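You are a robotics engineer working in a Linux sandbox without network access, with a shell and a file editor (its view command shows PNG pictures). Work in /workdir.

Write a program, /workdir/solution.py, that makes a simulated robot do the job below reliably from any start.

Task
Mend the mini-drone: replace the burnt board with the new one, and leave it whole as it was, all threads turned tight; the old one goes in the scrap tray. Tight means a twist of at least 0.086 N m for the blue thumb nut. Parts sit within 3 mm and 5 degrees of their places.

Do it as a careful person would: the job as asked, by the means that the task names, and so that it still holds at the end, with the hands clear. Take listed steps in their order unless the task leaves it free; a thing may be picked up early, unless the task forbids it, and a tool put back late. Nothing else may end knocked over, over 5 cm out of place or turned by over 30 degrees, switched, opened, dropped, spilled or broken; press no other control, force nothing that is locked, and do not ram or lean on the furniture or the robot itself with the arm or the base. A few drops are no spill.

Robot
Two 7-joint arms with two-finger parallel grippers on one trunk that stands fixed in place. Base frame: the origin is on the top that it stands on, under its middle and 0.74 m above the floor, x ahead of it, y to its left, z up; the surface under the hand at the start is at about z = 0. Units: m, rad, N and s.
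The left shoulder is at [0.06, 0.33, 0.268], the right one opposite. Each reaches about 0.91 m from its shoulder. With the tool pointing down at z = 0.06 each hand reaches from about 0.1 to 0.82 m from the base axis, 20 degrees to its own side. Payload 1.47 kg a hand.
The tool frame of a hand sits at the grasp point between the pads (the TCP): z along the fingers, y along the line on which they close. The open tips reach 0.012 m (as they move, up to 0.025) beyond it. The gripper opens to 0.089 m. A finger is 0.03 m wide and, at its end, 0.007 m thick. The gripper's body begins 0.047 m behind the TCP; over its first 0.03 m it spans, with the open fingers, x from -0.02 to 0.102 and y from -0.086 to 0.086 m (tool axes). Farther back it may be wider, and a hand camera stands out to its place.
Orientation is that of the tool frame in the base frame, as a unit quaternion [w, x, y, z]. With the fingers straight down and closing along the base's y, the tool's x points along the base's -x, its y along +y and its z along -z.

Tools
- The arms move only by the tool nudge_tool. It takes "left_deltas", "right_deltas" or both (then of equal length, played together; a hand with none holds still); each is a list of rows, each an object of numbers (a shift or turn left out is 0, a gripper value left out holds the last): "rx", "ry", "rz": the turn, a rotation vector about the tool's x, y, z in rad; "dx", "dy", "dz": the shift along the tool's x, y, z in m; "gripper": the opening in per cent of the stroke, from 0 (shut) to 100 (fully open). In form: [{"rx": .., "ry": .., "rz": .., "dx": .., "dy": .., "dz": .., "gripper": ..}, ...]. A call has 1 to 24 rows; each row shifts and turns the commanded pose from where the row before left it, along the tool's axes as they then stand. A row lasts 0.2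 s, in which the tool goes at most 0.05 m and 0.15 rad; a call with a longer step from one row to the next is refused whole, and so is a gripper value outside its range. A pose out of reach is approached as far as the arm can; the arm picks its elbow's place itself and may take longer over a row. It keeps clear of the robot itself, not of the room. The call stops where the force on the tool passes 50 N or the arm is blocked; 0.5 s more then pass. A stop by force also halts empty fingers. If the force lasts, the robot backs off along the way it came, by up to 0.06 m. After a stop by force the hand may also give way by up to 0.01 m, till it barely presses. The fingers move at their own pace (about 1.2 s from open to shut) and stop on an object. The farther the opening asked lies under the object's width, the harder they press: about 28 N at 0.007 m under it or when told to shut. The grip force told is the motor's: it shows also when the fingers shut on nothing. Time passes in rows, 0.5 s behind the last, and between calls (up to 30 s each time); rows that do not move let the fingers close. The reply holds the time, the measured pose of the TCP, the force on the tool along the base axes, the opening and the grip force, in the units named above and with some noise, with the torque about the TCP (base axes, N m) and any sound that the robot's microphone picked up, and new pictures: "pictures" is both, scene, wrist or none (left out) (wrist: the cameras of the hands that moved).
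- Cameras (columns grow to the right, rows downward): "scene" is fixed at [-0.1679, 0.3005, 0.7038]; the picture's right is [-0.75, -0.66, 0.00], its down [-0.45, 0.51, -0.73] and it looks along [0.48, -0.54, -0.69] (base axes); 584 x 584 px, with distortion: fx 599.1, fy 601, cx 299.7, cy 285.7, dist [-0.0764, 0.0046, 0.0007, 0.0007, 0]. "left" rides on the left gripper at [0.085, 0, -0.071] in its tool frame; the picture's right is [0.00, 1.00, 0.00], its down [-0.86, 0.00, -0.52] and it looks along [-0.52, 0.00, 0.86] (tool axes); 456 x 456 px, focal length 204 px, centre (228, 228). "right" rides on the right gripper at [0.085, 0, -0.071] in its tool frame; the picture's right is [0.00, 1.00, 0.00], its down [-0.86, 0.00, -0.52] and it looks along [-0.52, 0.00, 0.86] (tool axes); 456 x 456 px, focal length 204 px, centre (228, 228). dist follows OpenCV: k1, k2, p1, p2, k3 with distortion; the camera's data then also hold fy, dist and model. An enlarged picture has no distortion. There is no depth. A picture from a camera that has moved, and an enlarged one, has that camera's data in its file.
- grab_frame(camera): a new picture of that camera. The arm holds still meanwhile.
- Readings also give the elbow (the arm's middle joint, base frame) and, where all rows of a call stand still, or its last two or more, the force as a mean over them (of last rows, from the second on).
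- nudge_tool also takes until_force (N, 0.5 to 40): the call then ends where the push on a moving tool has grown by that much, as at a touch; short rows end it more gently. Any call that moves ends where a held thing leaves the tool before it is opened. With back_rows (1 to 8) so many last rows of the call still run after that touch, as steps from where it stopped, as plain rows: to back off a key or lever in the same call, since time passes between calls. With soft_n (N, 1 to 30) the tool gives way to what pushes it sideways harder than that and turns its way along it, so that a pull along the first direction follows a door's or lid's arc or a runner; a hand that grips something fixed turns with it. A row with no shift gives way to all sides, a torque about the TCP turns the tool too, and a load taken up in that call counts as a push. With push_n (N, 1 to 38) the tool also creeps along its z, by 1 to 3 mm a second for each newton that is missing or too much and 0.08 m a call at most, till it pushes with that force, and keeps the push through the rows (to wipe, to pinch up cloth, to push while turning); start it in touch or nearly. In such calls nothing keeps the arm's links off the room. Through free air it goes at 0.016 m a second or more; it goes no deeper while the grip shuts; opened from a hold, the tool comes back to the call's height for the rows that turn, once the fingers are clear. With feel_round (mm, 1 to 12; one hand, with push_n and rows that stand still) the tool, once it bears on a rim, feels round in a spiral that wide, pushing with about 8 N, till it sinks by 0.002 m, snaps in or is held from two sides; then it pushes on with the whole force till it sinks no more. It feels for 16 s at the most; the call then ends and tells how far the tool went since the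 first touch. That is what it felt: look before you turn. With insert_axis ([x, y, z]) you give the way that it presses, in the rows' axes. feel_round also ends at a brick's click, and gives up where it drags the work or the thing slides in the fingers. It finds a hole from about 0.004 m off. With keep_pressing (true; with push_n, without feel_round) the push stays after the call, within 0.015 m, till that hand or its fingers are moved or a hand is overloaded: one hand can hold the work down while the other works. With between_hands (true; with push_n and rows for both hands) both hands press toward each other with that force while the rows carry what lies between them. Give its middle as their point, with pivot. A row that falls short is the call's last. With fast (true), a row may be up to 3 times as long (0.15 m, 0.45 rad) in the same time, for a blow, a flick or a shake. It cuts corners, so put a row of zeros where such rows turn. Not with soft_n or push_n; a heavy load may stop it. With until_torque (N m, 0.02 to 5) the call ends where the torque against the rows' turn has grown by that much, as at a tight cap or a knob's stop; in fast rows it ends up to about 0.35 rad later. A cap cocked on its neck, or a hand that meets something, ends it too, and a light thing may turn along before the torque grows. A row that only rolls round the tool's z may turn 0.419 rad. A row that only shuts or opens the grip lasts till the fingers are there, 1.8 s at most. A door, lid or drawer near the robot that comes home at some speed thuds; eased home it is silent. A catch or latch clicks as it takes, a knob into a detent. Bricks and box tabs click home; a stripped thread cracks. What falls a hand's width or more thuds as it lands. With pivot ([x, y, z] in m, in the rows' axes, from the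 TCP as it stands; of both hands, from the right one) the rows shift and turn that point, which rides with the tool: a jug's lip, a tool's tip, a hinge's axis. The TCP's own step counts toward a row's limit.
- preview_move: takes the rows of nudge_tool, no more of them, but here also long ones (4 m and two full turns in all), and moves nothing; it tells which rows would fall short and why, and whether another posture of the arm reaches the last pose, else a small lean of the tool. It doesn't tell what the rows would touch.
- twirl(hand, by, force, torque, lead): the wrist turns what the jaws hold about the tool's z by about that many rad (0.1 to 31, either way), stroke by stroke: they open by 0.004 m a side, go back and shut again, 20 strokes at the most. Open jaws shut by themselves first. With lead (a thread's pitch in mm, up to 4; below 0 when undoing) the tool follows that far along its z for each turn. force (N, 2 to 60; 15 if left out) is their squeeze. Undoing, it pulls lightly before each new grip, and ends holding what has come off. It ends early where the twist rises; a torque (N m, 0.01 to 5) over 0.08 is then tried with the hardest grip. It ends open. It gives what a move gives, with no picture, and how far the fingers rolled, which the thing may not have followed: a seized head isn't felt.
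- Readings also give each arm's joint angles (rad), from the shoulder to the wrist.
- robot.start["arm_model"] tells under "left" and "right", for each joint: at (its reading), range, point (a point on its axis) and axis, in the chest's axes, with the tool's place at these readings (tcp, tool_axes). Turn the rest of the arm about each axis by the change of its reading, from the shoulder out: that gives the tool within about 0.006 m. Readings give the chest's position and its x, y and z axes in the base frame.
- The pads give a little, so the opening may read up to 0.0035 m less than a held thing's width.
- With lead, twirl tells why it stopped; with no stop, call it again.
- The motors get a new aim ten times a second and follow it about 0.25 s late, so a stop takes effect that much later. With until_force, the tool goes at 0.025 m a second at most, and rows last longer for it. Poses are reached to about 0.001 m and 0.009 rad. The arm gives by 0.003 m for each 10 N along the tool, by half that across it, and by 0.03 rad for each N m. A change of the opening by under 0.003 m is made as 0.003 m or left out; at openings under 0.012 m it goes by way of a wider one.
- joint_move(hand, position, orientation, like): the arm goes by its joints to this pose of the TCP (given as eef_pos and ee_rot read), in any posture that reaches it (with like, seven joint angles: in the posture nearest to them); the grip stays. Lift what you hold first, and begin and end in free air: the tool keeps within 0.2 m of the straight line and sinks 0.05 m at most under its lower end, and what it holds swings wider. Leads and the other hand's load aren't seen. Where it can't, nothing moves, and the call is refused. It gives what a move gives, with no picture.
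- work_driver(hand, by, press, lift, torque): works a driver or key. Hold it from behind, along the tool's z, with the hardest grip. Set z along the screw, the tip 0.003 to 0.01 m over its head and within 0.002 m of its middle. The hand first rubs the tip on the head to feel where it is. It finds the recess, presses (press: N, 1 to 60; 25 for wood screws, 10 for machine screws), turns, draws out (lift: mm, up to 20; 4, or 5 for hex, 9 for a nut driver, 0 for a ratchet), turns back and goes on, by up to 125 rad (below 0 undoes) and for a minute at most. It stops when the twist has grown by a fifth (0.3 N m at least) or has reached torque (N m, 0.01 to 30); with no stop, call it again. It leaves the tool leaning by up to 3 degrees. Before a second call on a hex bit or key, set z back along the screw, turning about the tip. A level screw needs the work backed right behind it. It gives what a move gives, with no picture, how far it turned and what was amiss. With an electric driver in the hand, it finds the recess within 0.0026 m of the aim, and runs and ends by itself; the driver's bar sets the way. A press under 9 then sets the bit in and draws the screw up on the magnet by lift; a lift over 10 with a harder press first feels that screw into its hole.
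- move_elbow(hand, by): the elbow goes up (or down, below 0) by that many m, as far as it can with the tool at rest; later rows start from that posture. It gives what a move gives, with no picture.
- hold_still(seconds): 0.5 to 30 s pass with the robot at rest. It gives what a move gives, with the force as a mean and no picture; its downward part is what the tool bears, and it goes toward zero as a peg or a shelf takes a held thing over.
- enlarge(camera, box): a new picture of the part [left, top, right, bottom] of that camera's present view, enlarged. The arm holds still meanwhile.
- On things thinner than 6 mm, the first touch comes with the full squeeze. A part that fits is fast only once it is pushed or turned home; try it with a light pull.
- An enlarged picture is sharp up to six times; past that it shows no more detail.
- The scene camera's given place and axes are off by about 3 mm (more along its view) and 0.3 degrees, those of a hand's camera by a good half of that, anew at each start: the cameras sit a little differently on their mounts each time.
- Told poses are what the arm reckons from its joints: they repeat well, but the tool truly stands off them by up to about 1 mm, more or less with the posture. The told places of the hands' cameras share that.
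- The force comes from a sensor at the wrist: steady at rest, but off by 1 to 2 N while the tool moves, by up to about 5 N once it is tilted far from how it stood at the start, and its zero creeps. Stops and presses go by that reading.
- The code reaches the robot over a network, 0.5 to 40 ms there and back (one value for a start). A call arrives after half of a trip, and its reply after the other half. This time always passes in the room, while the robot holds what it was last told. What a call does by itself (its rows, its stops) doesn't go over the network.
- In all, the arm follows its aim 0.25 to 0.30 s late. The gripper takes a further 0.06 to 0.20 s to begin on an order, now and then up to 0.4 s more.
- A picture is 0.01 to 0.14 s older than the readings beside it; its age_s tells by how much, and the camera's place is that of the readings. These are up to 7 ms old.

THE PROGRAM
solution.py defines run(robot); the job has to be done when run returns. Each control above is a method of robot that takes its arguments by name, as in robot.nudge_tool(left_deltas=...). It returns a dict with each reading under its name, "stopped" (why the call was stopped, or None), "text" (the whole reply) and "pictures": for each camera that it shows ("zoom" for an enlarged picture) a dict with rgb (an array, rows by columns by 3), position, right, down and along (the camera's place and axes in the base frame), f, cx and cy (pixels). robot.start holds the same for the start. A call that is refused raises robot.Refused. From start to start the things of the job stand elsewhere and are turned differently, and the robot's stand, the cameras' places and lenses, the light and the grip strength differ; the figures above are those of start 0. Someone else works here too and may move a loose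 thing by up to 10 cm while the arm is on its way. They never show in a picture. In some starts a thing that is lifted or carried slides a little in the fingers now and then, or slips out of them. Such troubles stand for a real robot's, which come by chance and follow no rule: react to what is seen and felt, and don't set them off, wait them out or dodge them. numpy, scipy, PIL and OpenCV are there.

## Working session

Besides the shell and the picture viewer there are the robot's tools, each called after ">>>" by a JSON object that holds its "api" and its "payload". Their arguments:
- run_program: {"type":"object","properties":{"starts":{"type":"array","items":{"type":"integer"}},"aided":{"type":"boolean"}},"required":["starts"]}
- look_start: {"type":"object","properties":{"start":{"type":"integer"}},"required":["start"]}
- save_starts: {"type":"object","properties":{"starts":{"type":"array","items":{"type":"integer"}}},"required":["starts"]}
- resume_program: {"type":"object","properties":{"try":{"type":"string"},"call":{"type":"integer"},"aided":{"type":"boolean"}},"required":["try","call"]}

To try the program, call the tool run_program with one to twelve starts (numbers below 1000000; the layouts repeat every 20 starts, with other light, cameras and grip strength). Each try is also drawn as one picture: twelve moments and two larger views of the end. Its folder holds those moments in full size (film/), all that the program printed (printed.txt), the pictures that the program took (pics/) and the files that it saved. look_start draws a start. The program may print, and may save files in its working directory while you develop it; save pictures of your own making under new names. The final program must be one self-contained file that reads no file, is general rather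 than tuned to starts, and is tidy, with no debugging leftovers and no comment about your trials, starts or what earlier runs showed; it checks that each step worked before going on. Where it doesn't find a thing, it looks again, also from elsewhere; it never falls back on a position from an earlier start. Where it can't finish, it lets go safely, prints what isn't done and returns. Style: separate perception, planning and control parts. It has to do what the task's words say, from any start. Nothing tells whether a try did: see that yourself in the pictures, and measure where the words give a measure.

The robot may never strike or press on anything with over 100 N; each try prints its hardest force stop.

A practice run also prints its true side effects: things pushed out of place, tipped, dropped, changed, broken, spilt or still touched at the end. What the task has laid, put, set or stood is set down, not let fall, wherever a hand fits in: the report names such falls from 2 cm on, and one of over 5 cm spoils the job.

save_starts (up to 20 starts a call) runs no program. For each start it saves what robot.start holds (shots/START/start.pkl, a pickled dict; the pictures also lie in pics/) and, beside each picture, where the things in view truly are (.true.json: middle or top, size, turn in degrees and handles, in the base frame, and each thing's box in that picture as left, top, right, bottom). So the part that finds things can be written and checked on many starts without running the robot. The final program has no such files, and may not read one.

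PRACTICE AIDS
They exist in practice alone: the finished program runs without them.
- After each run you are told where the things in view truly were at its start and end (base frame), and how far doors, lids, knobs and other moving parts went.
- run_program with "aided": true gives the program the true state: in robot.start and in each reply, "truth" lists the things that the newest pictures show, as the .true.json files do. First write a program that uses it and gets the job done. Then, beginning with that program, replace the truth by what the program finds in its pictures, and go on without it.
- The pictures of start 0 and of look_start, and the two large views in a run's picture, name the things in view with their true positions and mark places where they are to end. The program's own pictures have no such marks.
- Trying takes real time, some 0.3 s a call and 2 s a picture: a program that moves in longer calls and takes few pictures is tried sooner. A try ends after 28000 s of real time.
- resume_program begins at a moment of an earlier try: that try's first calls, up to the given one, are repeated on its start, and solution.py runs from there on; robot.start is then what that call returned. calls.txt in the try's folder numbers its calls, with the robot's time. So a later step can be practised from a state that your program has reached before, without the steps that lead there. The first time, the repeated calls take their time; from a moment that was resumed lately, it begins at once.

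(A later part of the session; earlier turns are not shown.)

View /workdir/view/scenes1.png

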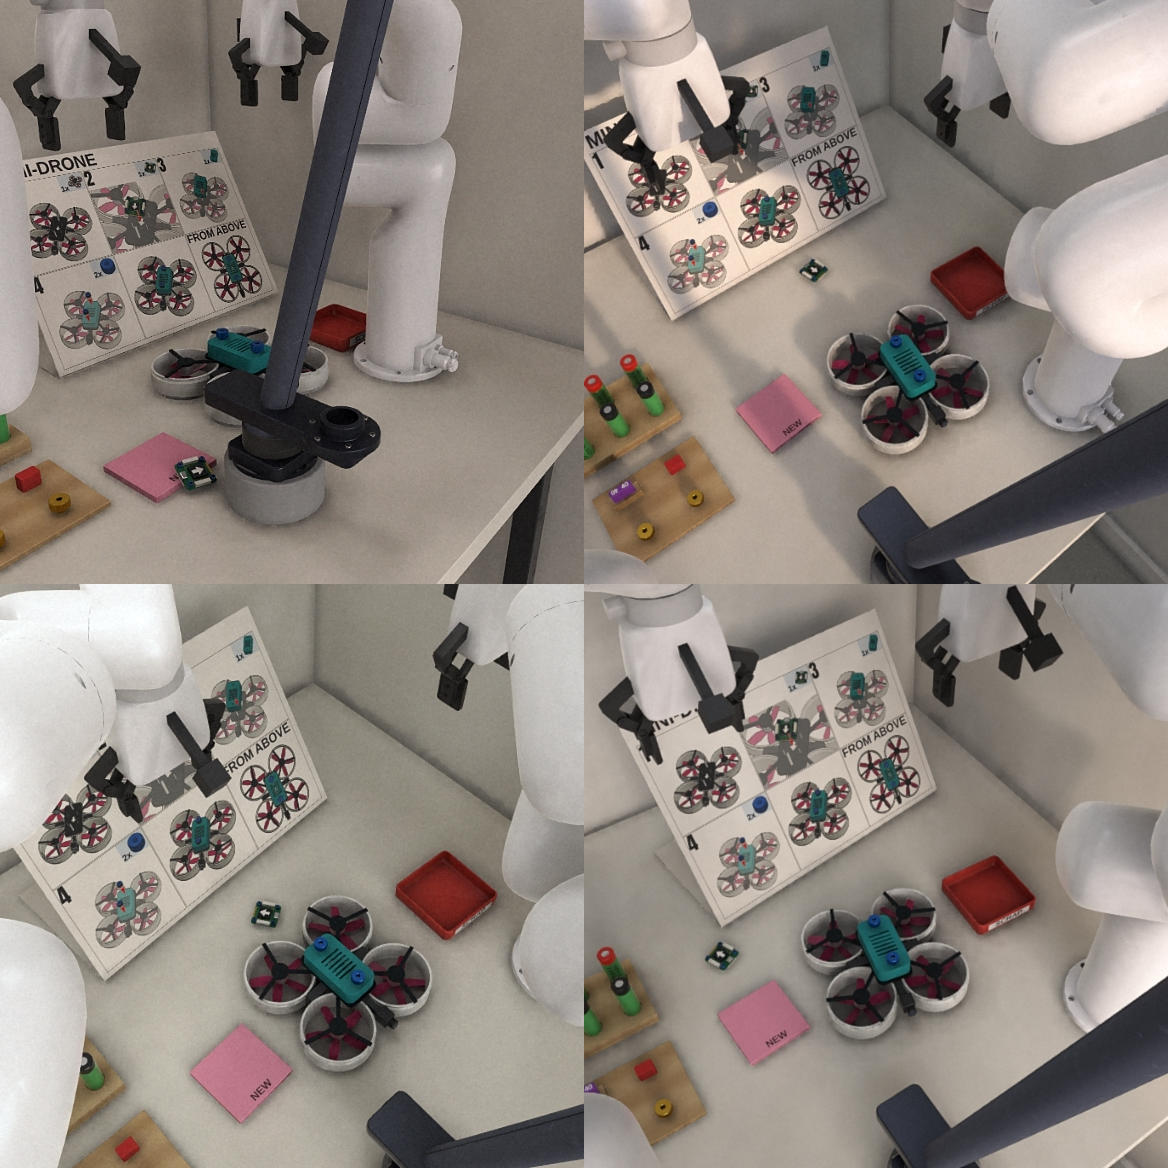

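```bash
cd /workdir; mkdir -p dev; cat > dev/base.py <<'EOF'
import numpy as np, cv2, pickle
from scipy.spatial.transform import Rotation as Rot, Slerp

def q2R(q): return Rot.from_quat([q[1],q[2],q[3],q[0]]).as_matrix()
def R2q(R):
    x,y,z,w=Rot.from_matrix(R).as_quat(); return [float(w),float(x),float(y),float(z)]
def Rz(a): return Rot.from_rotvec([0,0,a]).as_matrix()
def Ry(a): return Rot.from_rotvec([0,a,0]).as_matrix()
def Rx(a): return Rot.from_rotvec([a,0,0]).as_matrix()
DOWN=np.diag([-1.,1,-1])
def down(yaw): return Rz(yaw)@DOWN
N=[0]
def keep(pic,name):
    pickle.dump(pic,open(name+'.pkl','wb'))
class Arm:
    def __init__(s,robot,side):
        s.r=robot; s.side=side; s.take(robot.start)
    def take(s,rep):
        s.rep=rep
        s.p=np.array(rep[s.side+'_eef_pos']); s.R=q2R(rep[s.side+'_ee_rot'])
        s.w=rep[s.side+'_grip_width']; s.f=np.array(rep[s.side+'_ft_force'])
        return rep
    def rows(s,p,R,step=0.03,turn=0.14,grip=None,p0=None,R0=None):
        p0=s.p if p0 is None else p0; R0=s.R if R0 is None else R0
        p=np.array(p,float)
        rv=Rot.from_matrix(R0.T@R).as_rotvec()
        n=max(1,int(np.ceil(max(np.linalg.norm(p-p0)/step,np.linalg.norm(rv)/turn))))
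        out=[];Rc=R0
        for i in range(n):
            d=Rc.T@((p-p0)/n); r=rv/n
            row=dict(dx=d[0],dy=d[1],dz=d[2],rx=r[0],ry=r[1],rz=r[2])
            row={k:float(v) for k,v in row.items()}
            if grip is not None: row['gripper']=float(grip)
            out.append(row); Rc=Rc@Rot.from_rotvec(r).as_matrix()
        return out
    def play(s,rows,**kw):
        for i in range(0,len(rows),24):
            rep=s.take(s.r.nudge_tool(**{s.side+'_deltas':rows[i:i+24]},**kw))
            if rep['stopped']: print('stopped',rep['stopped']); break
        return rep
    def go(s,p,R,step=0.03,grip=None,**kw):
        return s.play(s.rows(p,R,step=step,grip=grip),**kw)
    def grip(s,w):
        return s.play([{'gripper':float(np.clip(w/0.089*100,0,100))}])
    def jm(s,p,R,like=None):
        kw={} if like is None else {'like':like}
        return s.take(s.r.joint_move(hand=s.side,position=[float(v) for v in p],orientation=R2q(R),**kw))
    def zoom(s,box):
        return s.r.enlarge(camera=s.side,box=[int(v) for v in box])['pictures']['zoom']
    def frame(s):
        return s.r.grab_frame(camera=s.side)['pictures'][s.side]
def truth(rep,name):
    return [t for t in rep['truth'] if t['name']==name and 'centre' in t]
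def lookpose(target,dist,yaw,tilt=0.0):
    """tool pose whose camera looks at target from dist; tilt=0: straight down"""
    a=np.arctan2(0.52,0.856)
    R=Rz(yaw)@Ry(a-tilt)@DOWN
    along=R@np.array([-np.sin(a),0,np.cos(a)])
    c=np.array(target)-along*dist
    return c-R@np.array([0.085,0,-0.071]),R
EOF
cat > dev/e1.py <<'EOF'
def run(robot):
    print(type(robot.start['truth']), robot.start['truth'] if not isinstance(robot.start['truth'],list) else robot.start['truth'][:2])
    A=Arm(robot,'right'); L=Arm(robot,'left')
    d=np.array(truth(robot.start,'drone canopy')[0]['centre'])
    b=np.array(truth(robot.start,'new board')[0]['centre'])
    r=L.go([0.40,0.25,0.33],down(0)); print(r['text'])
    for box in ([10,150,160,300],[90,100,240,250],[160,80,310,230],[50,230,200,380],[150,170,300,320]):
        r=robot.enlarge(camera='scene',box=box)
    print(r['text'],{k:(v if k!='rgb' else v.shape) for k,v in r['pictures']['zoom'].items()})
    p,R=lookpose(d,0.22,0)
    r=A.go(p,R); print(p,r['text'])
    A.frame(); z=A.zoom([128,128,328,328]); z=A.zoom([178,178,278,278])
    print({k:(v if k!='rgb' else v.shape) for k,v in z.items()})
    r=A.go(d+[0,0,0.07],down(0)); print(r['text'])
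    A.frame(); z=A.zoom([148,90,308,250])
    r=A.go(d+[0,0,0.1],down(0))
    r=A.go(b+[0,0,0.14],down(0))
    r=A.go(b+[0,0,0.08],down(0))
    A.frame(); z=A.zoom([178,120,278,220])
    r=A.go(b+[0,0,0.2],down(0))
    r=A.go([0.3,-0.15,0.2],Ry(-0.5)@DOWN)
    A.frame()
EOF
cat dev/base.py dev/e1.py > solution.py
```

```text
(no output)
```

>>> {"api": "run_program", "payload": {"starts": [0], "aided": true}}

```text
start 0: the program ran to its end; ended at 11 s after 21 calls; force stops 0; side effects: none; picture: runs/002_start0/film.png
truly, at the start (base frame, m): ducted frame middle [0.204, -0.113, 0.03], turned -78.0 degrees; new board middle [0.353, -0.087, 0.005], turned 112.0 degrees; drone canopy middle [0.205, -0.113, 0.043], turned -78.0 degrees; blue thumb nut middle [0.174, -0.119, 0.059], turned -78.0 degrees; blue thumb nut middle [0.235, -0.106, 0.059], turned -78.0 degrees; burnt board middle [0.205, -0.113, 0.038], turned -78.0 degrees; scrap tray top [0.23, -0.3, 0.004], turned -93.0 degrees; scrap tray middle [0.23, -0.3, 0.011], turned -93.0 degrees; mini-drone leaflet middle [0.525, -0.149, 0.133], turned -94.0 degrees; lithium cell middle [0.381, 0.193, 0.041], turned -90.0 degrees; lithium cell middle [0.329, 0.193, 0.041], turned -90.0 degrees; lithium cell middle [0.381, 0.245, 0.041], turned -90.0 degrees; spares pad middle [0.23, 0.06, 0.004], turned -86.0 degrees; lithium cell middle [0.329, 0.245, 0.041], turned -90.0 degrees; cell stand middle [0.355, 0.245, 0.009], turned -90.0 degrees; lithium cell middle [0.381, 0.297, 0.041], turned -90.0 degrees
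truly, at the end (base frame, m): ducted frame middle [0.204, -0.113, 0.03], turned -78.0 degrees; new board middle [0.353, -0.087, 0.005], turned 112.0 degrees; drone canopy middle [0.205, -0.113, 0.043], turned -78.0 degrees; blue thumb nut middle [0.174, -0.119, 0.059], turned -78.0 degrees; blue thumb nut middle [0.235, -0.106, 0.059], turned -78.0 degrees; burnt board middle [0.205, -0.113, 0.038], turned -78.0 degrees; scrap tray top [0.23, -0.3, 0.004], turned -93.0 degrees; mini-drone leaflet middle [0.525, -0.149, 0.133], turned -94.0 degrees; scrap tray middle [0.23, -0.3, 0.011], turned -93.0 degrees; lithium cell middle [0.381, 0.245, 0.041], turned -90.0 degrees; lithium cell middle [0.381, 0.297, 0.041], turned -90.0 degrees; lithium cell middle [0.381, 0.193, 0.041], turned -90.0 degrees; spares pad middle [0.23, 0.06, 0.004], turned -86.0 degrees; lithium cell middle [0.329, 0.245, 0.041], turned -90.0 degrees; lithium cell middle [0.329, 0.297, 0.041], turned -90.0 degrees; lithium cell middle [0.329, 0.193, 0.041], turned -90.0 degrees
orque: [0.0, -0.01, 0.0]
right_grip_width: 0.0887
right_grasp_force: 0.0
right_joint angles: [-1.07, -1.117, 0.667, 2.552, 0.59, 1.6, 2.421]
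right_elbow: [-0.029, -0.0991, 0.4331]
left joints allow a turn about the tool's z of: [0.175, -6.283]
chest position: [-0.0, 0.0, 0.2679]
chest axes: [[1.0, 0.0, 0.0], [0.0, 1.0, 0.0], [0.0, 0.0, 1.0]]
3.86 times; it has an f, cx and cy of its own {'position': array([-0.1679,  0.3005,  0.7038]), 'right': array([-0.749 , -0.6626,  0.    ]), 'down': array([-0.4549,  0.5143, -0.727 ]), 'along': array([ 0.4817, -0.5445, -0.6866]), 'f': 2313.0, 'cx': 582.9, 'cy': 450.2, 'age_s': 0.132, 'rgb': (584, 584, 3)}
[ 0.24078393 -0.113       0.15818822] t: 4.9
left_eef_pos: [0.3995, 0.2504, 0.3301]
left_ee_rot: [0.0, 0.0, 1.0, 0.0]
left_ft_force: [0.0, -0.1, -0.1]
left_ft_torque: [0.02, 0.0, -0.01]
left_grip_width: 0.0887
left_grasp_force: 0.0
left_joint angles: [0.332, -0.443, -0.08, 2.173, -0.035, 1.41, -2.876]
left_elbow: [-0.0128, 0.36, 0.5549]
right_eef_pos: [0.2402, -0.113, 0.1583]
right_ee_rot: [-0.27, -0.002, 0.963, -0.001]
right_ft_force: [0.1, 0.2, 0.2]
right_ft_torque: [-0.02, 0.03, -0.02]
right_grip_width: 0.0887
right_grasp_force: 0.0
right_joint angles: [-0.948, -1.086, 1.276, 2.354, 0.916, 1.96, 2.93]
right_elbow: [-0.046, -0.096, 0.4179]
right joints allow a turn about the tool's z of: [0.0, -6.283]
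chest position: [-0.0, 0.0, 0.2679]
chest axes: [[1.0, 0.0, 0.0], [0.0, 1.0, 0.0], [0.0, 0.0, 1.0]]
{'position': array([ 0.2035, -0.113 ,  0.2615]), 'right': array([-0.002 ,  1.    ,  0.0022]), 'down': array([ 1.    ,  0.002 , -0.0022]), 'along': array([-0.0022,  0.0022, -1.    ]), 'f': 927.8, 'cx': 228.0, 'cy': 228.0, 'age_s': 0.128, 'rgb': (456, 456, 3)}
t: 6.4
left_eef_pos: [0.3995, 0.2503, 0.3301]
left_ee_rot: [0.0, 0.0, 1.0, 0.0]
left_ft_force: [0.0, -0.1, 0.1]
left_ft_torque: [0.02, -0.01, -0.01]
left_grip_width: 0.0887
left_grasp_force: 0.0
left_joint angles: [0.332, -0.443, -0.08, 2.173, -0.035, 1.41, -2.876]
left_elbow: [-0.0129, 0.359, 0.5548]
right_eef_pos: [0.2056, -0.113, 0.1124]
right_ee_rot: [0.003, 0.003, 1.0, -0.001]
right_ft_force: [0.0, 0.3, -0.5]
right_ft_torque: [-0.02, 0.03, 0.01]
right_grip_width: 0.0887
right_grasp_force: 0.0
right_joint angles: [-0.482, -1.981, 1.159, 2.765, 1.342, 2.094, 3.067]
right_elbow: [-0.1631, -0.1591, 0.1711]
right joints allow a turn about the tool's z of: [0.0, -6.283]
chest position: [-0.0, 0.0, 0.2679]
chest axes: [[1.0, 0.0, 0.0], [0.0, 1.0, 0.0], [0.0, 0.0, 1.0]]
```

```bash
cd /workdir; ls -R runs/002_start0 | head -70; cat runs/002_start0/calls.txt | cut -c1-200; head -c 600 runs/002_start0/printed.txt
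cat > dev/sheet.py <<'EOF'
import sys
from PIL import Image
out,cols,size=sys.argv[1],int(sys.argv[2]),int(sys.argv[3]); fs=sys.argv[4:]
rows=(len(fs)+cols-1)//cols
im=Image.new('RGB',(cols*size,rows*size))
for i,f in enumerate(fs):
    a=Image.open(f).convert('RGB'); k=size/max(a.size); im.paste(a.resize((int(a.width*k),int(a.height*k)),Image.LANCZOS),(size*(i%cols),size*(i//cols)))
im.save(out)
EOF
```

```text
runs/002_start0:
calls.txt
film
film.png
pics
printed.txt
solution.py

runs/002_start0/film:
00_0s.png
01_0s.png
02_0s.png
03_6s.png
04_6s.png
05_6s.png
06_6s.png
07_6s.png
08_6s.png
09_11s.png
10_11s.png
11_11s.png

runs/002_start0/pics:
000_left.json
000_left.png
000_right.json
000_right.png
000_scene.json
000_scene.png
002_zoom.json
002_zoom.png
003_zoom.json
003_zoom.png
004_zoom.json
004_zoom.png
005_zoom.json
005_zoom.png
006_zoom.json
006_zoom.png
008_right.json
008_right.png
009_zoom.json
009_zoom.png
010_zoom.json
010_zoom.png
013_right.json
013_right.png
014_zoom.json
014_zoom.png
018_right.json
018_right.png
019_zoom.json
019_zoom.png
022_right.json
022_right.png
1 2.4 s nudge_tool
2 2.4 s enlarge
3 2.4 s enlarge
4 2.5 s enlarge
5 2.5 s enlarge
6 2.5 s enlarge
7 4.9 s nudge_tool
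8 4.9 s grab_frame
9 4.9 s enlarge
10 5.0 s enlarge
11 6.4 s nudge_tool
12 6.4 s grab_frame
13 6.4 s enlarge
14 7.4 s nudge_tool
15 8.1 s nudge_tool
16 9.2 s nudge_tool
17 9.2 s grab_frame
18 9.2 s enlarge
19 10.0 s nudge_tool
20 11.3 s nudge_tool
21 11.4 s grab_frame
<class 'list'> [{'name': 'ducted frame', 'centre': [0.204, -0.113, 0.03], 'size': [0.19, 0.19, 0.06], 'yaw': -78.0, 'tilt': 0, 'foot_top_z': [0.0, 0.061]}, {'name': 'new board', 'centre': [0.353, -0.087, 0.005], 'size': [0.034, 0.034, 0.009], 'yaw': 112.0, 'tilt': 0, 'foot_top_z': [0.0, 0.009]}]
t: 2.4
left_eef_pos: [0.3994, 0.2509, 0.3301]
left_ee_rot: [0.001, -0.001, 1.0, -0.002]
left_ft_force: [0.0, 0.1, 0.0]
left_ft_torque: [0.01, 0.0, 0.0]
left_grip_width: 0.0887
left_grasp_force: 0.1
left_joint angles: [0.332, -0.447, -0.082, 2.176, -0.033, 1.408, -2.878]
left_elbow: [-0.014, 0.36, 0.555
```

```bash
cd /workdir; P=runs/002_start0/pics; python3 dev/sheet.py view/a.png 2 584 $P/003_zoom.png $P/004_zoom.png $P/005_zoom.png $P/006_zoom.png; python3 dev/sheet.py view/b.png 3 456 $P/008_right.png $P/009_zoom.png $P/010_zoom.png $P/013_right.png $P/014_zoom.png $P/019_zoom.png
```

```text
(no output)
```

View /workdir/view/a.png

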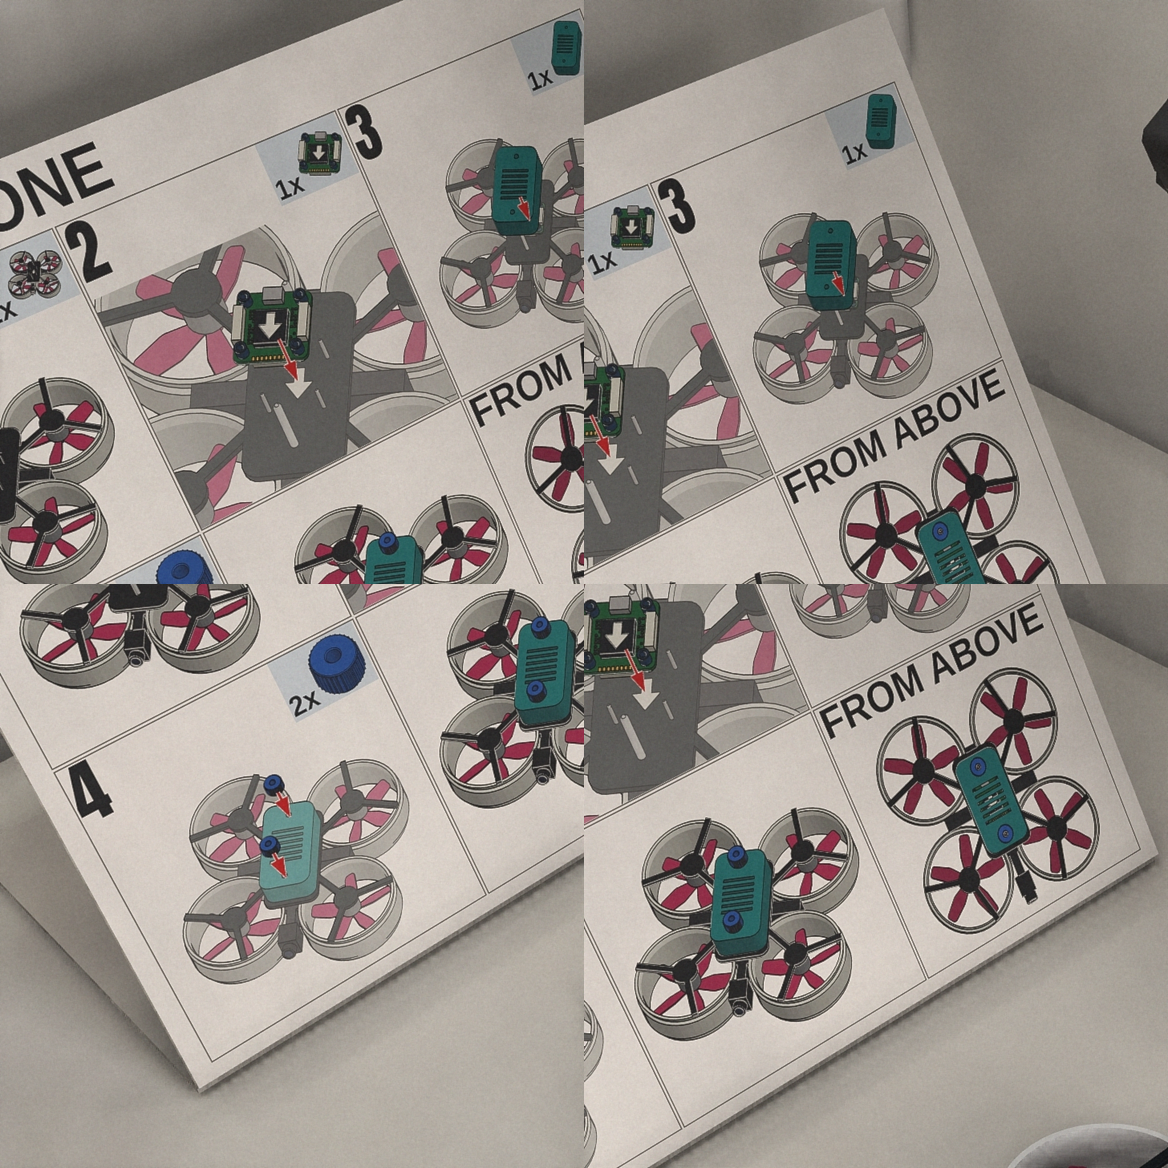

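View /workdir/view/b.png

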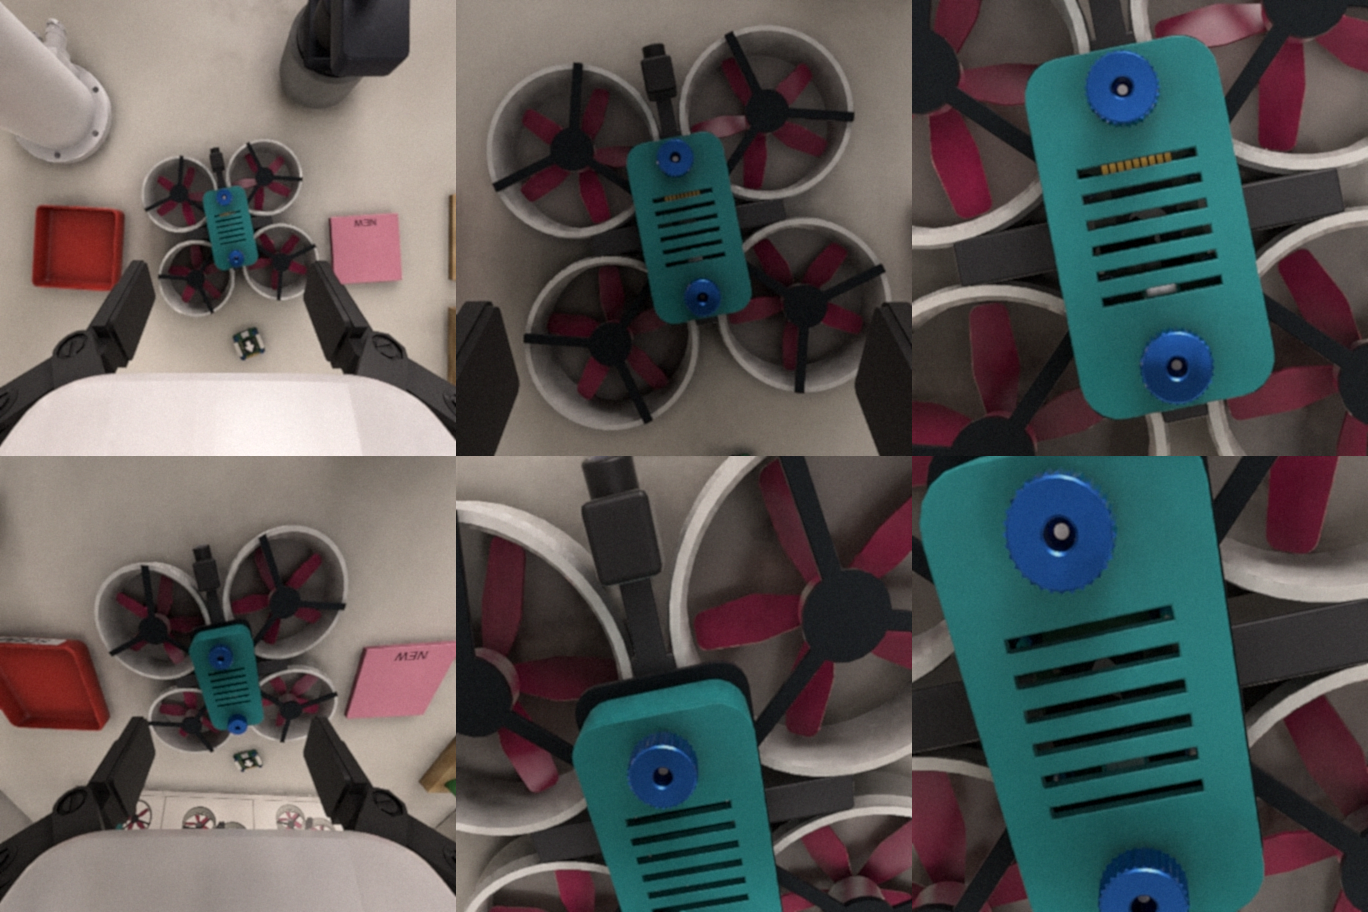

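```bash
cd /workdir; cat >> dev/base.py <<'EOF'
class Kin:
    def __init__(s,start,side):
        m=start['arm_model'][side]; s.side=side
        s.at=np.array(m['at']); s.pt=np.array(m['point']); s.ax=np.array(m['axis']); s.ax/=np.linalg.norm(s.ax,axis=1)[:,None]
        s.tcp=np.array(m['tcp']); s.R0=np.array(m['tool_axes']).T; s.rng=np.array(m['range']); s.chest=np.array(start['chest position'])
    def fk(s,q):
        R=np.eye(3); t=np.zeros(3); pts=[]; axs=[]
        for i in range(7):
            pts.append(R@s.pt[i]+t+s.chest); axs.append(R@s.ax[i])
            Ri=Rot.from_rotvec(s.ax[i]*(q[i]-s.at[i])).as_matrix()
            t=R@(s.pt[i]-Ri@s.pt[i])+t; R=R@Ri
        return R@s.tcp+t+s.chest,R@s.R0,np.array(pts),np.array(axs)
    def ik(s,p,R):
        sg=-1 if s.side=='left' else 1
        d=np.array(p)-s.pt[0]; az=np.arctan2(d[1],d[0]); yaw=np.arctan2(-R[0,1],R[1,1])
        q=np.array([sg*az,0.2,0,1.9,0,1.2,(-sg*(yaw-az))%(2*np.pi)-np.pi])
        free=[0,1,3,4,5,6]
        for it in range(60):
            pp,RR,pts,axs=s.fk(q)
            e=np.r_[p-pp,0.3*Rot.from_matrix(R@RR.T).as_rotvec()]
            if np.linalg.norm(e)<1e-5: break
            J=np.r_[np.cross(axs,pp-pts).T,0.3*axs.T][:,free]
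            dq=J.T@np.linalg.solve(J@J.T+1e-4*np.eye(6),e)
            q[free]+=dq*min(1,0.4/np.abs(dq).max())
        q[6]=(q[6]+np.pi)%(2*np.pi)-np.pi
        return q,np.linalg.norm(e)
def brief(r,side):
    return ' '.join(f'{k[len(side)+1:]}={r[k]}' for k in r if k.startswith(side+'_') and 'elbow' not in k)+f" t={r['t']} stop={r['stopped']}"
def extra(r):
    return ' | '.join(l for l in r['text'].split('\n') if not (l.startswith(('left_','right_','chest','t:'))))
EOF
cat > /tmp/t.py <<'EOF'
exec(open('dev/base.py').read())
np.set_printoptions(precision=3,suppress=True,linewidth=150)
st=pickle.load(open('shots/0/start.pkl','rb'))
for side in ['left','right']:
    K=Kin(st,side)
    p,R,pts,axs=K.fk(np.zeros(7)); print(side,p,R,pts,axs,sep='\n')
    for p in ([0.154,-0.177,0.08],[0.384,-0.1,0.08],[0.28,-0.35,0.03],[0.074,0.039,0.025],[0.272,0.136,0.03],[0.458,-0.169,0.025]):
        print(p,K.ik(np.array(p),down(0)))
EOF
python3 /tmp/t.py
cat > dev/e2.py <<'EOF'
def run(robot):
    np.set_printoptions(precision=4,suppress=True,linewidth=150)
    A=Arm(robot,'left'); K=Kin(robot.start,'left'); B=Arm(robot,'right')
    nuts=sorted([np.array(t['centre']) for t in truth(robot.start,'blue thumb nut')],key=lambda v:v[0])
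    spot=np.array([0.34,0.06,0])
    p=spot+[0,0,0.15]; r=A.jm(p,down(0),like=list(K.ik(p,down(0))[0])); print(brief(r,'left'),extra(r))
    for w in (0.089,0.06,0.045,0.034,0.016,0.0):
        A.grip(w); A.go(spot+[0,0,0.032],down(0))
        r=A.go(spot+[0,0,0.005],down(0),step=0.002,until_force=3); 
        r=A.take(robot.hold_still(seconds=0.5)); print(w,A.p,A.w,A.f)
        A.go(spot+[0,0,0.04],down(0))
    A.grip(0.03)
    A.go(spot+[0,0,0.14],down(0)); n=nuts[1]
    A.go([n[0],n[1],0.14],down(0.2)); A.go([n[0],n[1],0.081],down(0.2),step=0.01)
    A.frame(); A.zoom([178,220,278,320])
    r=A.take(robot.twirl(hand='left',by=-3.0,force=25,lead=-0.5)); print(brief(r,'left'),extra(r))
    A.frame(); print(truth(A.r.grab_frame(camera='scene'),'ducted frame'))
    r=A.take(robot.twirl(hand='left',by=-31.0,force=25,lead=-0.5)); print(brief(r,'left'),extra(r))
    A.frame(); A.zoom([178,220,278,320]); r=A.r.grab_frame(camera='scene'); print(truth(r,'ducted frame'),truth(r,'blue thumb nut'))
EOF
cat dev/base.py dev/e2.py > solution.py
```

```text
left
[-0.041  0.33   1.15 ]
[[-1. -0.  0.]
 [ 0. -1.  0.]
 [ 0.  0.  1.]]
[[ 0.06   0.33   0.268]
 [ 0.06   0.33   0.268]
 [ 0.06   0.33   0.561]
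 [ 0.113  0.33   0.561]
 [ 0.035  0.33   0.903]
 [ 0.035  0.33   0.903]
 [-0.041  0.33   1.   ]]
[[ 0.  0. -1.]
 [-0.  1.  0.]
 [-0. -0. -1.]
 [ 0.  1. -0.]
 [-0. -0. -1.]
 [ 0.  1.  0.]
 [-0. -0. -1.]]
[0.154, -0.177, 0.08] (array([ 1.387,  0.35 ,  0.   ,  2.043, -0.   ,  0.748, -1.754]), np.float64(2.6553260455531296e-06))
[0.384, -0.1, 0.08] (array([ 0.925,  0.414,  0.   ,  1.945, -0.   ,  0.783, -2.217]), np.float64(1.99703398515324e-06))
[0.28, -0.35, 0.03] (array([ 1.258,  1.188,  0.   ,  0.753, -0.   ,  1.2  , -1.884]), np.float64(7.281697443894224e-06))
[0.074, 0.039, 0.025] (array([ 1.523, -0.104,  0.   ,  2.884,  0.   ,  0.361, -1.619]), np.float64(3.8448387660013903e-07))
[0.272, 0.136, 0.03] (array([ 0.741, -0.139,  0.   ,  2.897,  0.   ,  0.384, -2.401]), np.float64(3.214034361136831e-07))
[0.458, -0.169, 0.025] (array([ 0.897,  0.815,  0.   ,  1.448, -0.   ,  0.879, -2.244]), np.float64(1.1676497358306564e-06))
right
[-0.041 -0.33   1.15 ]
[[-1.  0.  0.]
 [-0. -1.  0.]
 [ 0.  0.  1.]]
[[ 0.06  -0.33   0.268]
 [ 0.06  -0.33   0.268]
 [ 0.06  -0.33   0.561]
 [ 0.113 -0.33   0.561]
 [ 0.035 -0.33   0.903]
 [ 0.035 -0.33   0.903]
 [-0.041 -0.33   1.   ]]
[[ 0.  0.  1.]
 [ 0.  1.  0.]
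 [ 0. -0.  1.]
 [-0.  1. -0.]
 [ 0. -0.  1.]
 [-0.  1. -0.]
 [ 0.  0.  1.]]
[0.154, -0.177, 0.08] (array([ 1.02 , -0.987,  0.   ,  3.211,  0.   ,  0.918, -2.122]), np.float64(7.884962292335455e-07))
[0.384, -0.1, 0.08] (array([ 0.617,  0.021,  0.   ,  2.498,  0.   ,  0.623, -2.524]), np.float64(1.698639806385658e-07))
[0.28, -0.35, 0.03] (array([-0.091, -0.396,  0.   ,  3.121,  0.   ,  0.417,  3.051]), np.float64(1.9614699416564394e-06))
[0.074, 0.039, 0.025] (array([ 1.533,  0.108,  0.   ,  2.617,  0.   ,  0.417, -1.609]), np.float64(2.239983239138463e-06))
[0.272, 0.136, 0.03] (array([ 1.144,  0.444,  0.   ,  2.075, -0.   ,  0.622, -1.998]), np.float64(1.5650375661503359e-07))
[0.458, -0.169, 0.025] (array([ 0.384,  0.255,  0.   ,  2.4  , -0.   ,  0.487, -2.757]), np.float64(5.337085700079339e-07))
```

>>> {"api": "run_program", "payload": {"starts": [0], "aided": true}}

```text
start 0: the program ran to its end; ended at 118 s after 44 calls; force stops 0; side effects: none; picture: runs/003_start0/film.png
truly, at the start (base frame, m): ducted frame middle [0.204, -0.113, 0.03], turned -78.0 degrees; new board middle [0.353, -0.087, 0.005], turned 112.0 degrees; drone canopy middle [0.205, -0.113, 0.043], turned -78.0 degrees; blue thumb nut middle [0.174, -0.119, 0.059], turned -78.0 degrees; blue thumb nut middle [0.235, -0.106, 0.059], turned -78.0 degrees; burnt board middle [0.205, -0.113, 0.038], turned -78.0 degrees; scrap tray top [0.23, -0.3, 0.004], turned -93.0 degrees; scrap tray middle [0.23, -0.3, 0.011], turned -93.0 degrees; mini-drone leaflet middle [0.525, -0.149, 0.133], turned -94.0 degrees; lithium cell middle [0.381, 0.193, 0.041], turned -90.0 degrees; lithium cell middle [0.329, 0.193, 0.041], turned -90.0 degrees; lithium cell middle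 [0.381, 0.245, 0.041], turned -90.0 degrees; spares pad middle [0.23, 0.06, 0.004], turned -86.0 degrees; lithium cell middle [0.329, 0.245, 0.041], turned -90.0 degrees; cell stand middle [0.355, 0.245, 0.009], turned -90.0 degrees; lithium cell middle [0.381, 0.297, 0.041], turned -90.0 degrees
truly, at the end (base frame, m): ducted frame middle [0.205, -0.118, 0.03], turned -70.0 degrees; new board middle [0.353, -0.087, 0.005], turned 112.0 degrees; drone canopy middle [0.206, -0.118, 0.043], turned -70.0 degrees; blue thumb nut middle [0.176, -0.128, 0.059], turned -70.0 degrees; blue thumb nut middle [0.235, -0.108, 0.061], turned -177.0 degrees; burnt board middle [0.206, -0.118, 0.038], turned -70.0 degrees; scrap tray top [0.23, -0.3, 0.004], turned -93.0 degrees; spares pad middle [0.23, 0.06, 0.004], turned -86.0 degrees; scrap tray middle [0.23, -0.3, 0.011], turned -93.0 degrees; mini-drone leaflet middle [0.525, -0.149, 0.133], turned -94.0 degrees; lithium cell middle [0.329, 0.193, 0.041], turned -90.0 degrees; lithium cell middle [0.381, 0.193, 0.041], turned -90.0 degrees; cell stand middle [0.355, 0.245, 0.009], turned -90.0 degrees
ed stopped in row 13 (left hand): the force on the tool changed by as much as was asked; the commanded pose now lies on the row's line, as far along as the tool got
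0.089 [0.3402 0.0596 0.0123] 0.0887 [0.1 0.1 0.5]
stopped stopped in row 8 (left hand): the force on the tool changed by as much as was asked; the commanded pose now lies on the row's line, as far along as the tool got
0.06 [0.3399 0.06   0.0209] 0.06 [ 0.1 -0.1  0.3]
stopped stopped in row 6 (left hand): the force on the tool changed by as much as was asked; the commanded pose now lies on the row's line, as far along as the tool got
0.045 [0.3397 0.0598 0.0235] 0.0449 [0.2 0.1 0.3]
stopped stopped in row 6 (left hand): the force on the tool changed by as much as was asked; the commanded pose now lies on the row's line, as far along as the tool got
0.034 [0.3405 0.06   0.0246] 0.034 [ 0.1 -0.1  0.3]
stopped stopped in row 6 (left hand): the force on the tool changed by as much as was asked; the commanded pose now lies on the row's line, as far along as the tool got
0.016 [0.3407 0.0594 0.0251] 0.016 [-0.1  0.1  0.1]
stopped stopped in row 6 (left hand): the force on the tool changed by as much as was asked; the commanded pose now lies on the row's line, as far along as the tool got
0.0 [0.3396 0.0595 0.0243] 0.0 [0.1 0.  0.1]
eef_pos=[0.2353, -0.1055, 0.082] ee_rot=[0.003, 1.0, 0.03, 0.001] ft_force=[0.0, 0.2, -0.1] mean force=[0.05, 0.15, -0.31] ft_torque=[-0.03, 0.0, 0.0] grip_width=0.0248 grasp_force=0.0 joint angles=[1.168, 0.216, 0.021, 2.234, -0.007, 0.686, 1.253] t=54.7 stop=None fingers rolled: -3.002 | strokes: 2
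[{'name': 'ducted frame', 'centre': [0.203, -0.112, 0.03], 'size': [0.19, 0.19, 0.06], 'yaw': -78.0, 'tilt': 0, 'foot_top_z': [0.0, 0.061]}]
eef_pos=[0.2339, -0.1063, 0.0851] ee_rot=[0.005, 0.687, 0.727, 0.005] ft_force=[0.1, 0.0, 0.0] mean force=[0.03, -0.01, -0.36] ft_torque=[0.0, 0.01, -0.01] grip_width=0.0248 grasp_force=0.1 joint angles=[1.098, 0.211, 0.099, 2.231, -0.056, 0.695, 2.864] t=118.0 stop=None fingers rolled: -14.137 | strokes: 6
[{'name': 'ducted frame', 'centre': [0.205, -0.118, 0.03], 'size': [0.19, 0.19, 0.06], 'yaw': -70.0, 'tilt': 0, 'foot_top_z': [0.0, 0.061]}] [{'name': 'blue thumb nut', 'centre': [0.176, -0.128, 0.059], 'size': [0.016, 0.016, 0.012], 'yaw': -70.0, 'tilt': 0, 'foot_top_z': [0.053, 0.065]}, {'name': 'blue thumb nut', 'centre': [0.235, -0.108, 0.061], 'size': [0.016, 0.016, 0.012], 'yaw': -177.0, 'tilt': 0, 'foot_top_z': [0.055, 0.067]}]
```

View /workdir/runs/003_start0/film.png

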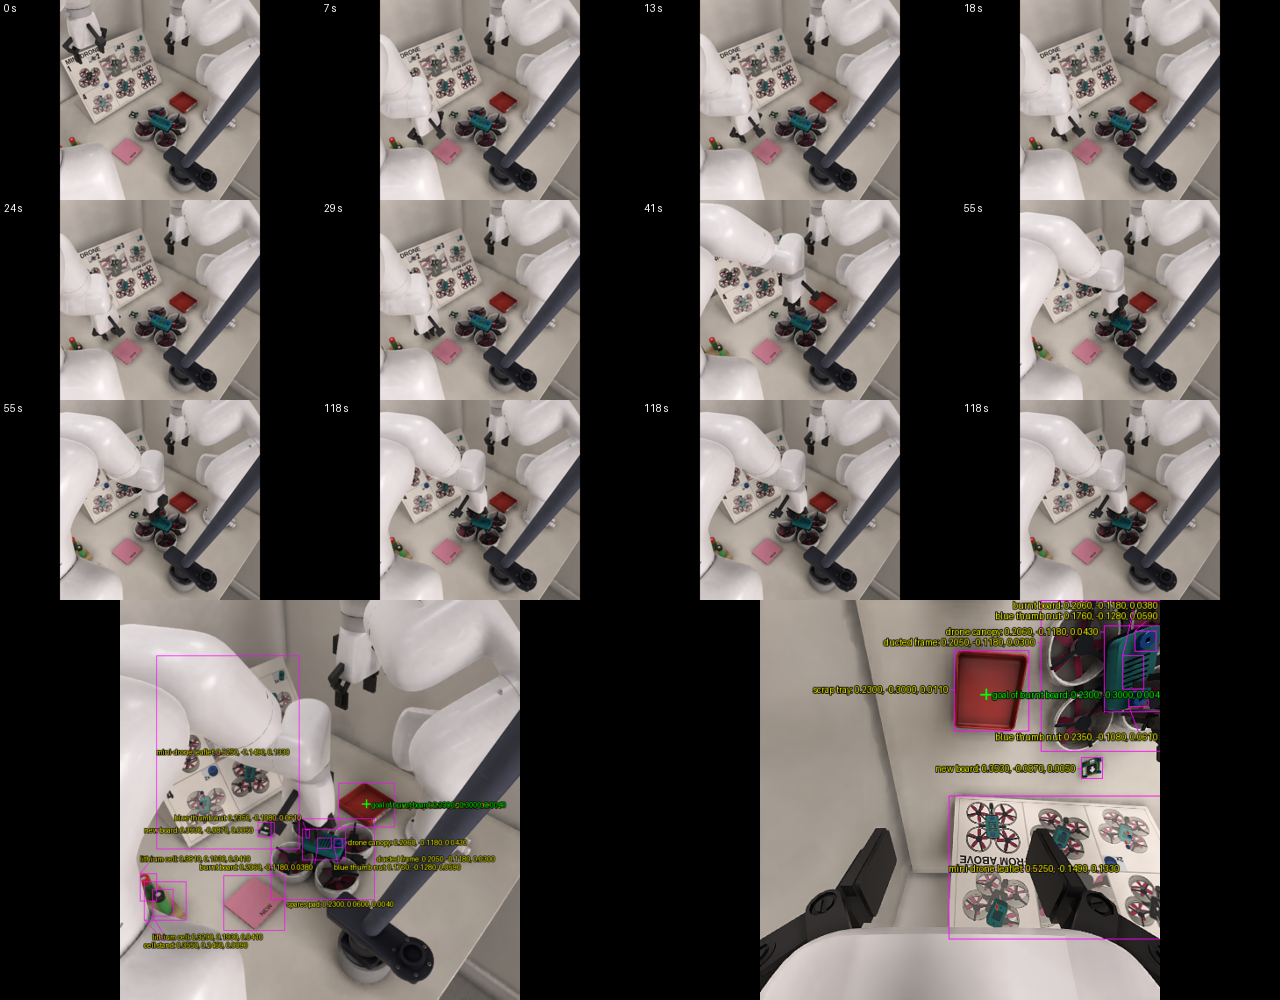

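```bash
cd /workdir; ls runs/003_start0/pics | grep png; tail -12 runs/003_start0/calls.txt
```

```text
000_left.png
000_right.png
000_scene.png
043_left.png
044_zoom.png
047_left.png
048_scene.png
051_left.png
052_zoom.png
053_scene.png
33 39.2 s nudge_tool
34 41.2 s nudge_tool
35 42.9 s nudge_tool
36 43.0 s grab_frame
37 43.0 s enlarge
38 54.7 s twirl
39 54.7 s grab_frame
40 54.7 s grab_frame
41 118.0 s twirl
42 118.0 s grab_frame
43 118.0 s enlarge
44 118.1 s grab_frame
```

```bash
cd /workdir; cat > dev/e3.py <<'EOF'
def run(robot):
    np.set_printoptions(precision=4,suppress=True,linewidth=150)
    A=Arm(robot,'left')
    for i in range(5):
        r=A.take(robot.twirl(hand='left',by=-31.0,force=25,lead=-0.7)); print(brief(r,'left'),extra(r))
        r2=A.r.grab_frame(camera='left'); print([(t['centre'],t['yaw']) for t in truth(r2,'ducted frame')+truth(r2,'blue thumb nut')])
        if A.w<0.02: break
    A.zoom([178,260,278,360])
    A.go(A.p+[0,0,0.02],A.R,step=0.005)
    A.frame(); A.zoom([178,260,278,360])
EOF
cat dev/base.py dev/e3.py > solution.py
```

```text
(no output)
```

>>> {"api": "resume_program", "payload": {"try": "003_start0", "call": 44, "aided": true}}

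```text
start 0: the program ran to its end; ended at 228 s after 8 calls; force stops 0; side effects: whoop nut is still touched; picture: runs/004_start0/film.png
truly, at the start (base frame, m): ducted frame middle [0.204, -0.113, 0.03], turned -78.0 degrees; new board middle [0.353, -0.087, 0.005], turned 112.0 degrees; drone canopy middle [0.205, -0.113, 0.043], turned -78.0 degrees; blue thumb nut middle [0.174, -0.119, 0.059], turned -78.0 degrees; blue thumb nut middle [0.235, -0.106, 0.059], turned -78.0 degrees; burnt board middle [0.205, -0.113, 0.038], turned -78.0 degrees; scrap tray top [0.23, -0.3, 0.004], turned -93.0 degrees; scrap tray middle [0.23, -0.3, 0.011], turned -93.0 degrees; mini-drone leaflet middle [0.525, -0.149, 0.133], turned -94.0 degrees; lithium cell middle [0.381, 0.193, 0.041], turned -90.0 degrees; lithium cell middle [0.329, 0.193, 0.041], turned -90.0 degrees; lithium cell middle [0.381, 0.245, 0.041], turned -90.0 degrees; spares pad middle [0.23, 0.06, 0.004], turned -86.0 degrees; lithium cell middle [0.329, 0.245, 0.041], turned -90.0 degrees; cell stand middle [0.355, 0.245, 0.009], turned -90.0 degrees; lithium cell middle [0.381, 0.297, 0.041], turned -90.0 degrees
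truly, at the end (base frame, m): ducted frame middle [0.208, -0.124, 0.03], turned -53.0 degrees; new board middle [0.353, -0.087, 0.005], turned 112.0 degrees; drone canopy middle [0.209, -0.123, 0.043], turned -53.0 degrees; blue thumb nut middle [0.184, -0.142, 0.059], turned -53.0 degrees; blue thumb nut middle [0.234, -0.105, 0.089], turned -11.0 degrees; burnt board middle [0.209, -0.123, 0.038], turned -53.0 degrees; scrap tray top [0.23, -0.3, 0.004], turned -93.0 degrees; spares pad middle [0.23, 0.06, 0.004], turned -86.0 degrees; scrap tray middle [0.23, -0.3, 0.011], turned -93.0 degrees; mini-drone leaflet middle [0.525, -0.149, 0.133], turned -94.0 degrees; lithium cell middle [0.329, 0.193, 0.041], turned -90.0 degrees; lithium cell middle [0.381, 0.193, 0.041], turned -90.0 degrees; cell stand middle [0.355, 0.245, 0.009], turned -90.0 degrees
eef_pos=[0.2336, -0.1059, 0.0875] ee_rot=[0.001, 0.747, 0.665, 0.004] ft_force=[0.0, -0.1, 0.1] mean force=[0.08, -0.13, -0.11] ft_torque=[0.03, -0.01, 0.0] grip_width=0.0248 grasp_force=0.0 joint angles=[1.0, 0.211, 0.197, 2.225, -0.073, 0.71, 2.705] t=181.4 stop=None fingers rolled: -12.392 | strokes: 5
[([0.206, -0.124, 0.03], -58.0), ([0.181, -0.14, 0.059], -58.0), ([0.234, -0.107, 0.062], 171.0)]
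eef_pos=[0.233, -0.1064, 0.0946] ee_rot=[0.001, 0.746, 0.666, 0.001] ft_force=[0.0, -0.1, -0.1] ft_torque=[0.02, 0.01, 0.0] grip_width=0.016 grasp_force=27.7 joint angles=[0.979, 0.197, 0.218, 2.222, -0.068, 0.728, 2.704] t=226.8 stop=it has come off its thread and is still held fingers rolled: -9.425 | strokes: 4 | stopped: it has come off its thread and is still held
[([0.208, -0.124, 0.03], -53.0), ([0.184, -0.142, 0.059], -53.0), ([0.233, -0.105, 0.068], -11.0)]
```

```bash
cd /workdir; cat > dev/e4.py <<'EOF'
def tr(A,*names):
    r=A.r.grab_frame(camera='scene'); 
    return [(t['name'][:8],t['centre'],t['yaw'],t['tilt']) for n in names for t in truth(r,n)]
def run(robot):
    np.set_printoptions(precision=4,suppress=True,linewidth=150)
    A=Arm(robot,'left'); K=Kin(robot.start,'left'); B=Arm(robot,'right')
    nuts=sorted([np.array(t['centre']) for t in truth(robot.start,'blue thumb nut')],key=lambda v:v[0])
    y0=np.pi-1.2
    for k in (1,0):
        n=nuts[k]
        p=np.array([n[0],n[1],0.16]); r=A.jm(p,down(y0),like=list(K.ik(p,down(y0))[0])); print(brief(r,'left'),extra(r))
        A.grip(0.026); z=0.0805
        A.go([n[0],n[1],z],down(y0),step=0.015)
        for i in range(19):
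            A.grip(0); z0=A.p[2]
            r=A.play([{'rz':-0.4}]*6,push_n=5)
            print(i,'%.4f'%z0,A.p,A.w,A.f,r['left_ft_torque'],r['t'],extra(r)[:100] if i<2 else '')
            if i==18: break
            A.grip(0.026); z+=0.0007*2.4/6.283
            A.play(A.rows([n[0],n[1],z],A.R)+[{'rz':0.4}]*6)
            if i%6==0: print(tr(A,'ducted frame','blue thumb nut'))
        A.go(A.p+[0,0,0.012],A.R,step=0.002); print(A.f,tr(A,'ducted frame','blue thumb nut'))
        A.frame(); A.zoom([178,280,278,380])
        A.go(A.p+[0,0,0.04],A.R)
        s=np.array([0.33+0.05*k,0.05,0.0])
        A.go(s+[0,0,0.13],down(np.pi-1.2)); A.go(s+[0,0,0.035],down(np.pi-1.2))
        A.go(s+[0,0,0.02],A.R,step=0.002,until_force=3); print(A.p)
        A.grip(0.03); A.go(s+[0,0,0.15],A.R)
        nuts=sorted([np.array(t['centre']) for t in truth(A.r.grab_frame(camera='scene'),'blue thumb nut')],key=lambda v:-v[2])
EOF
cat dev/base.py dev/e4.py > solution.py
```

```text
(no output)
```

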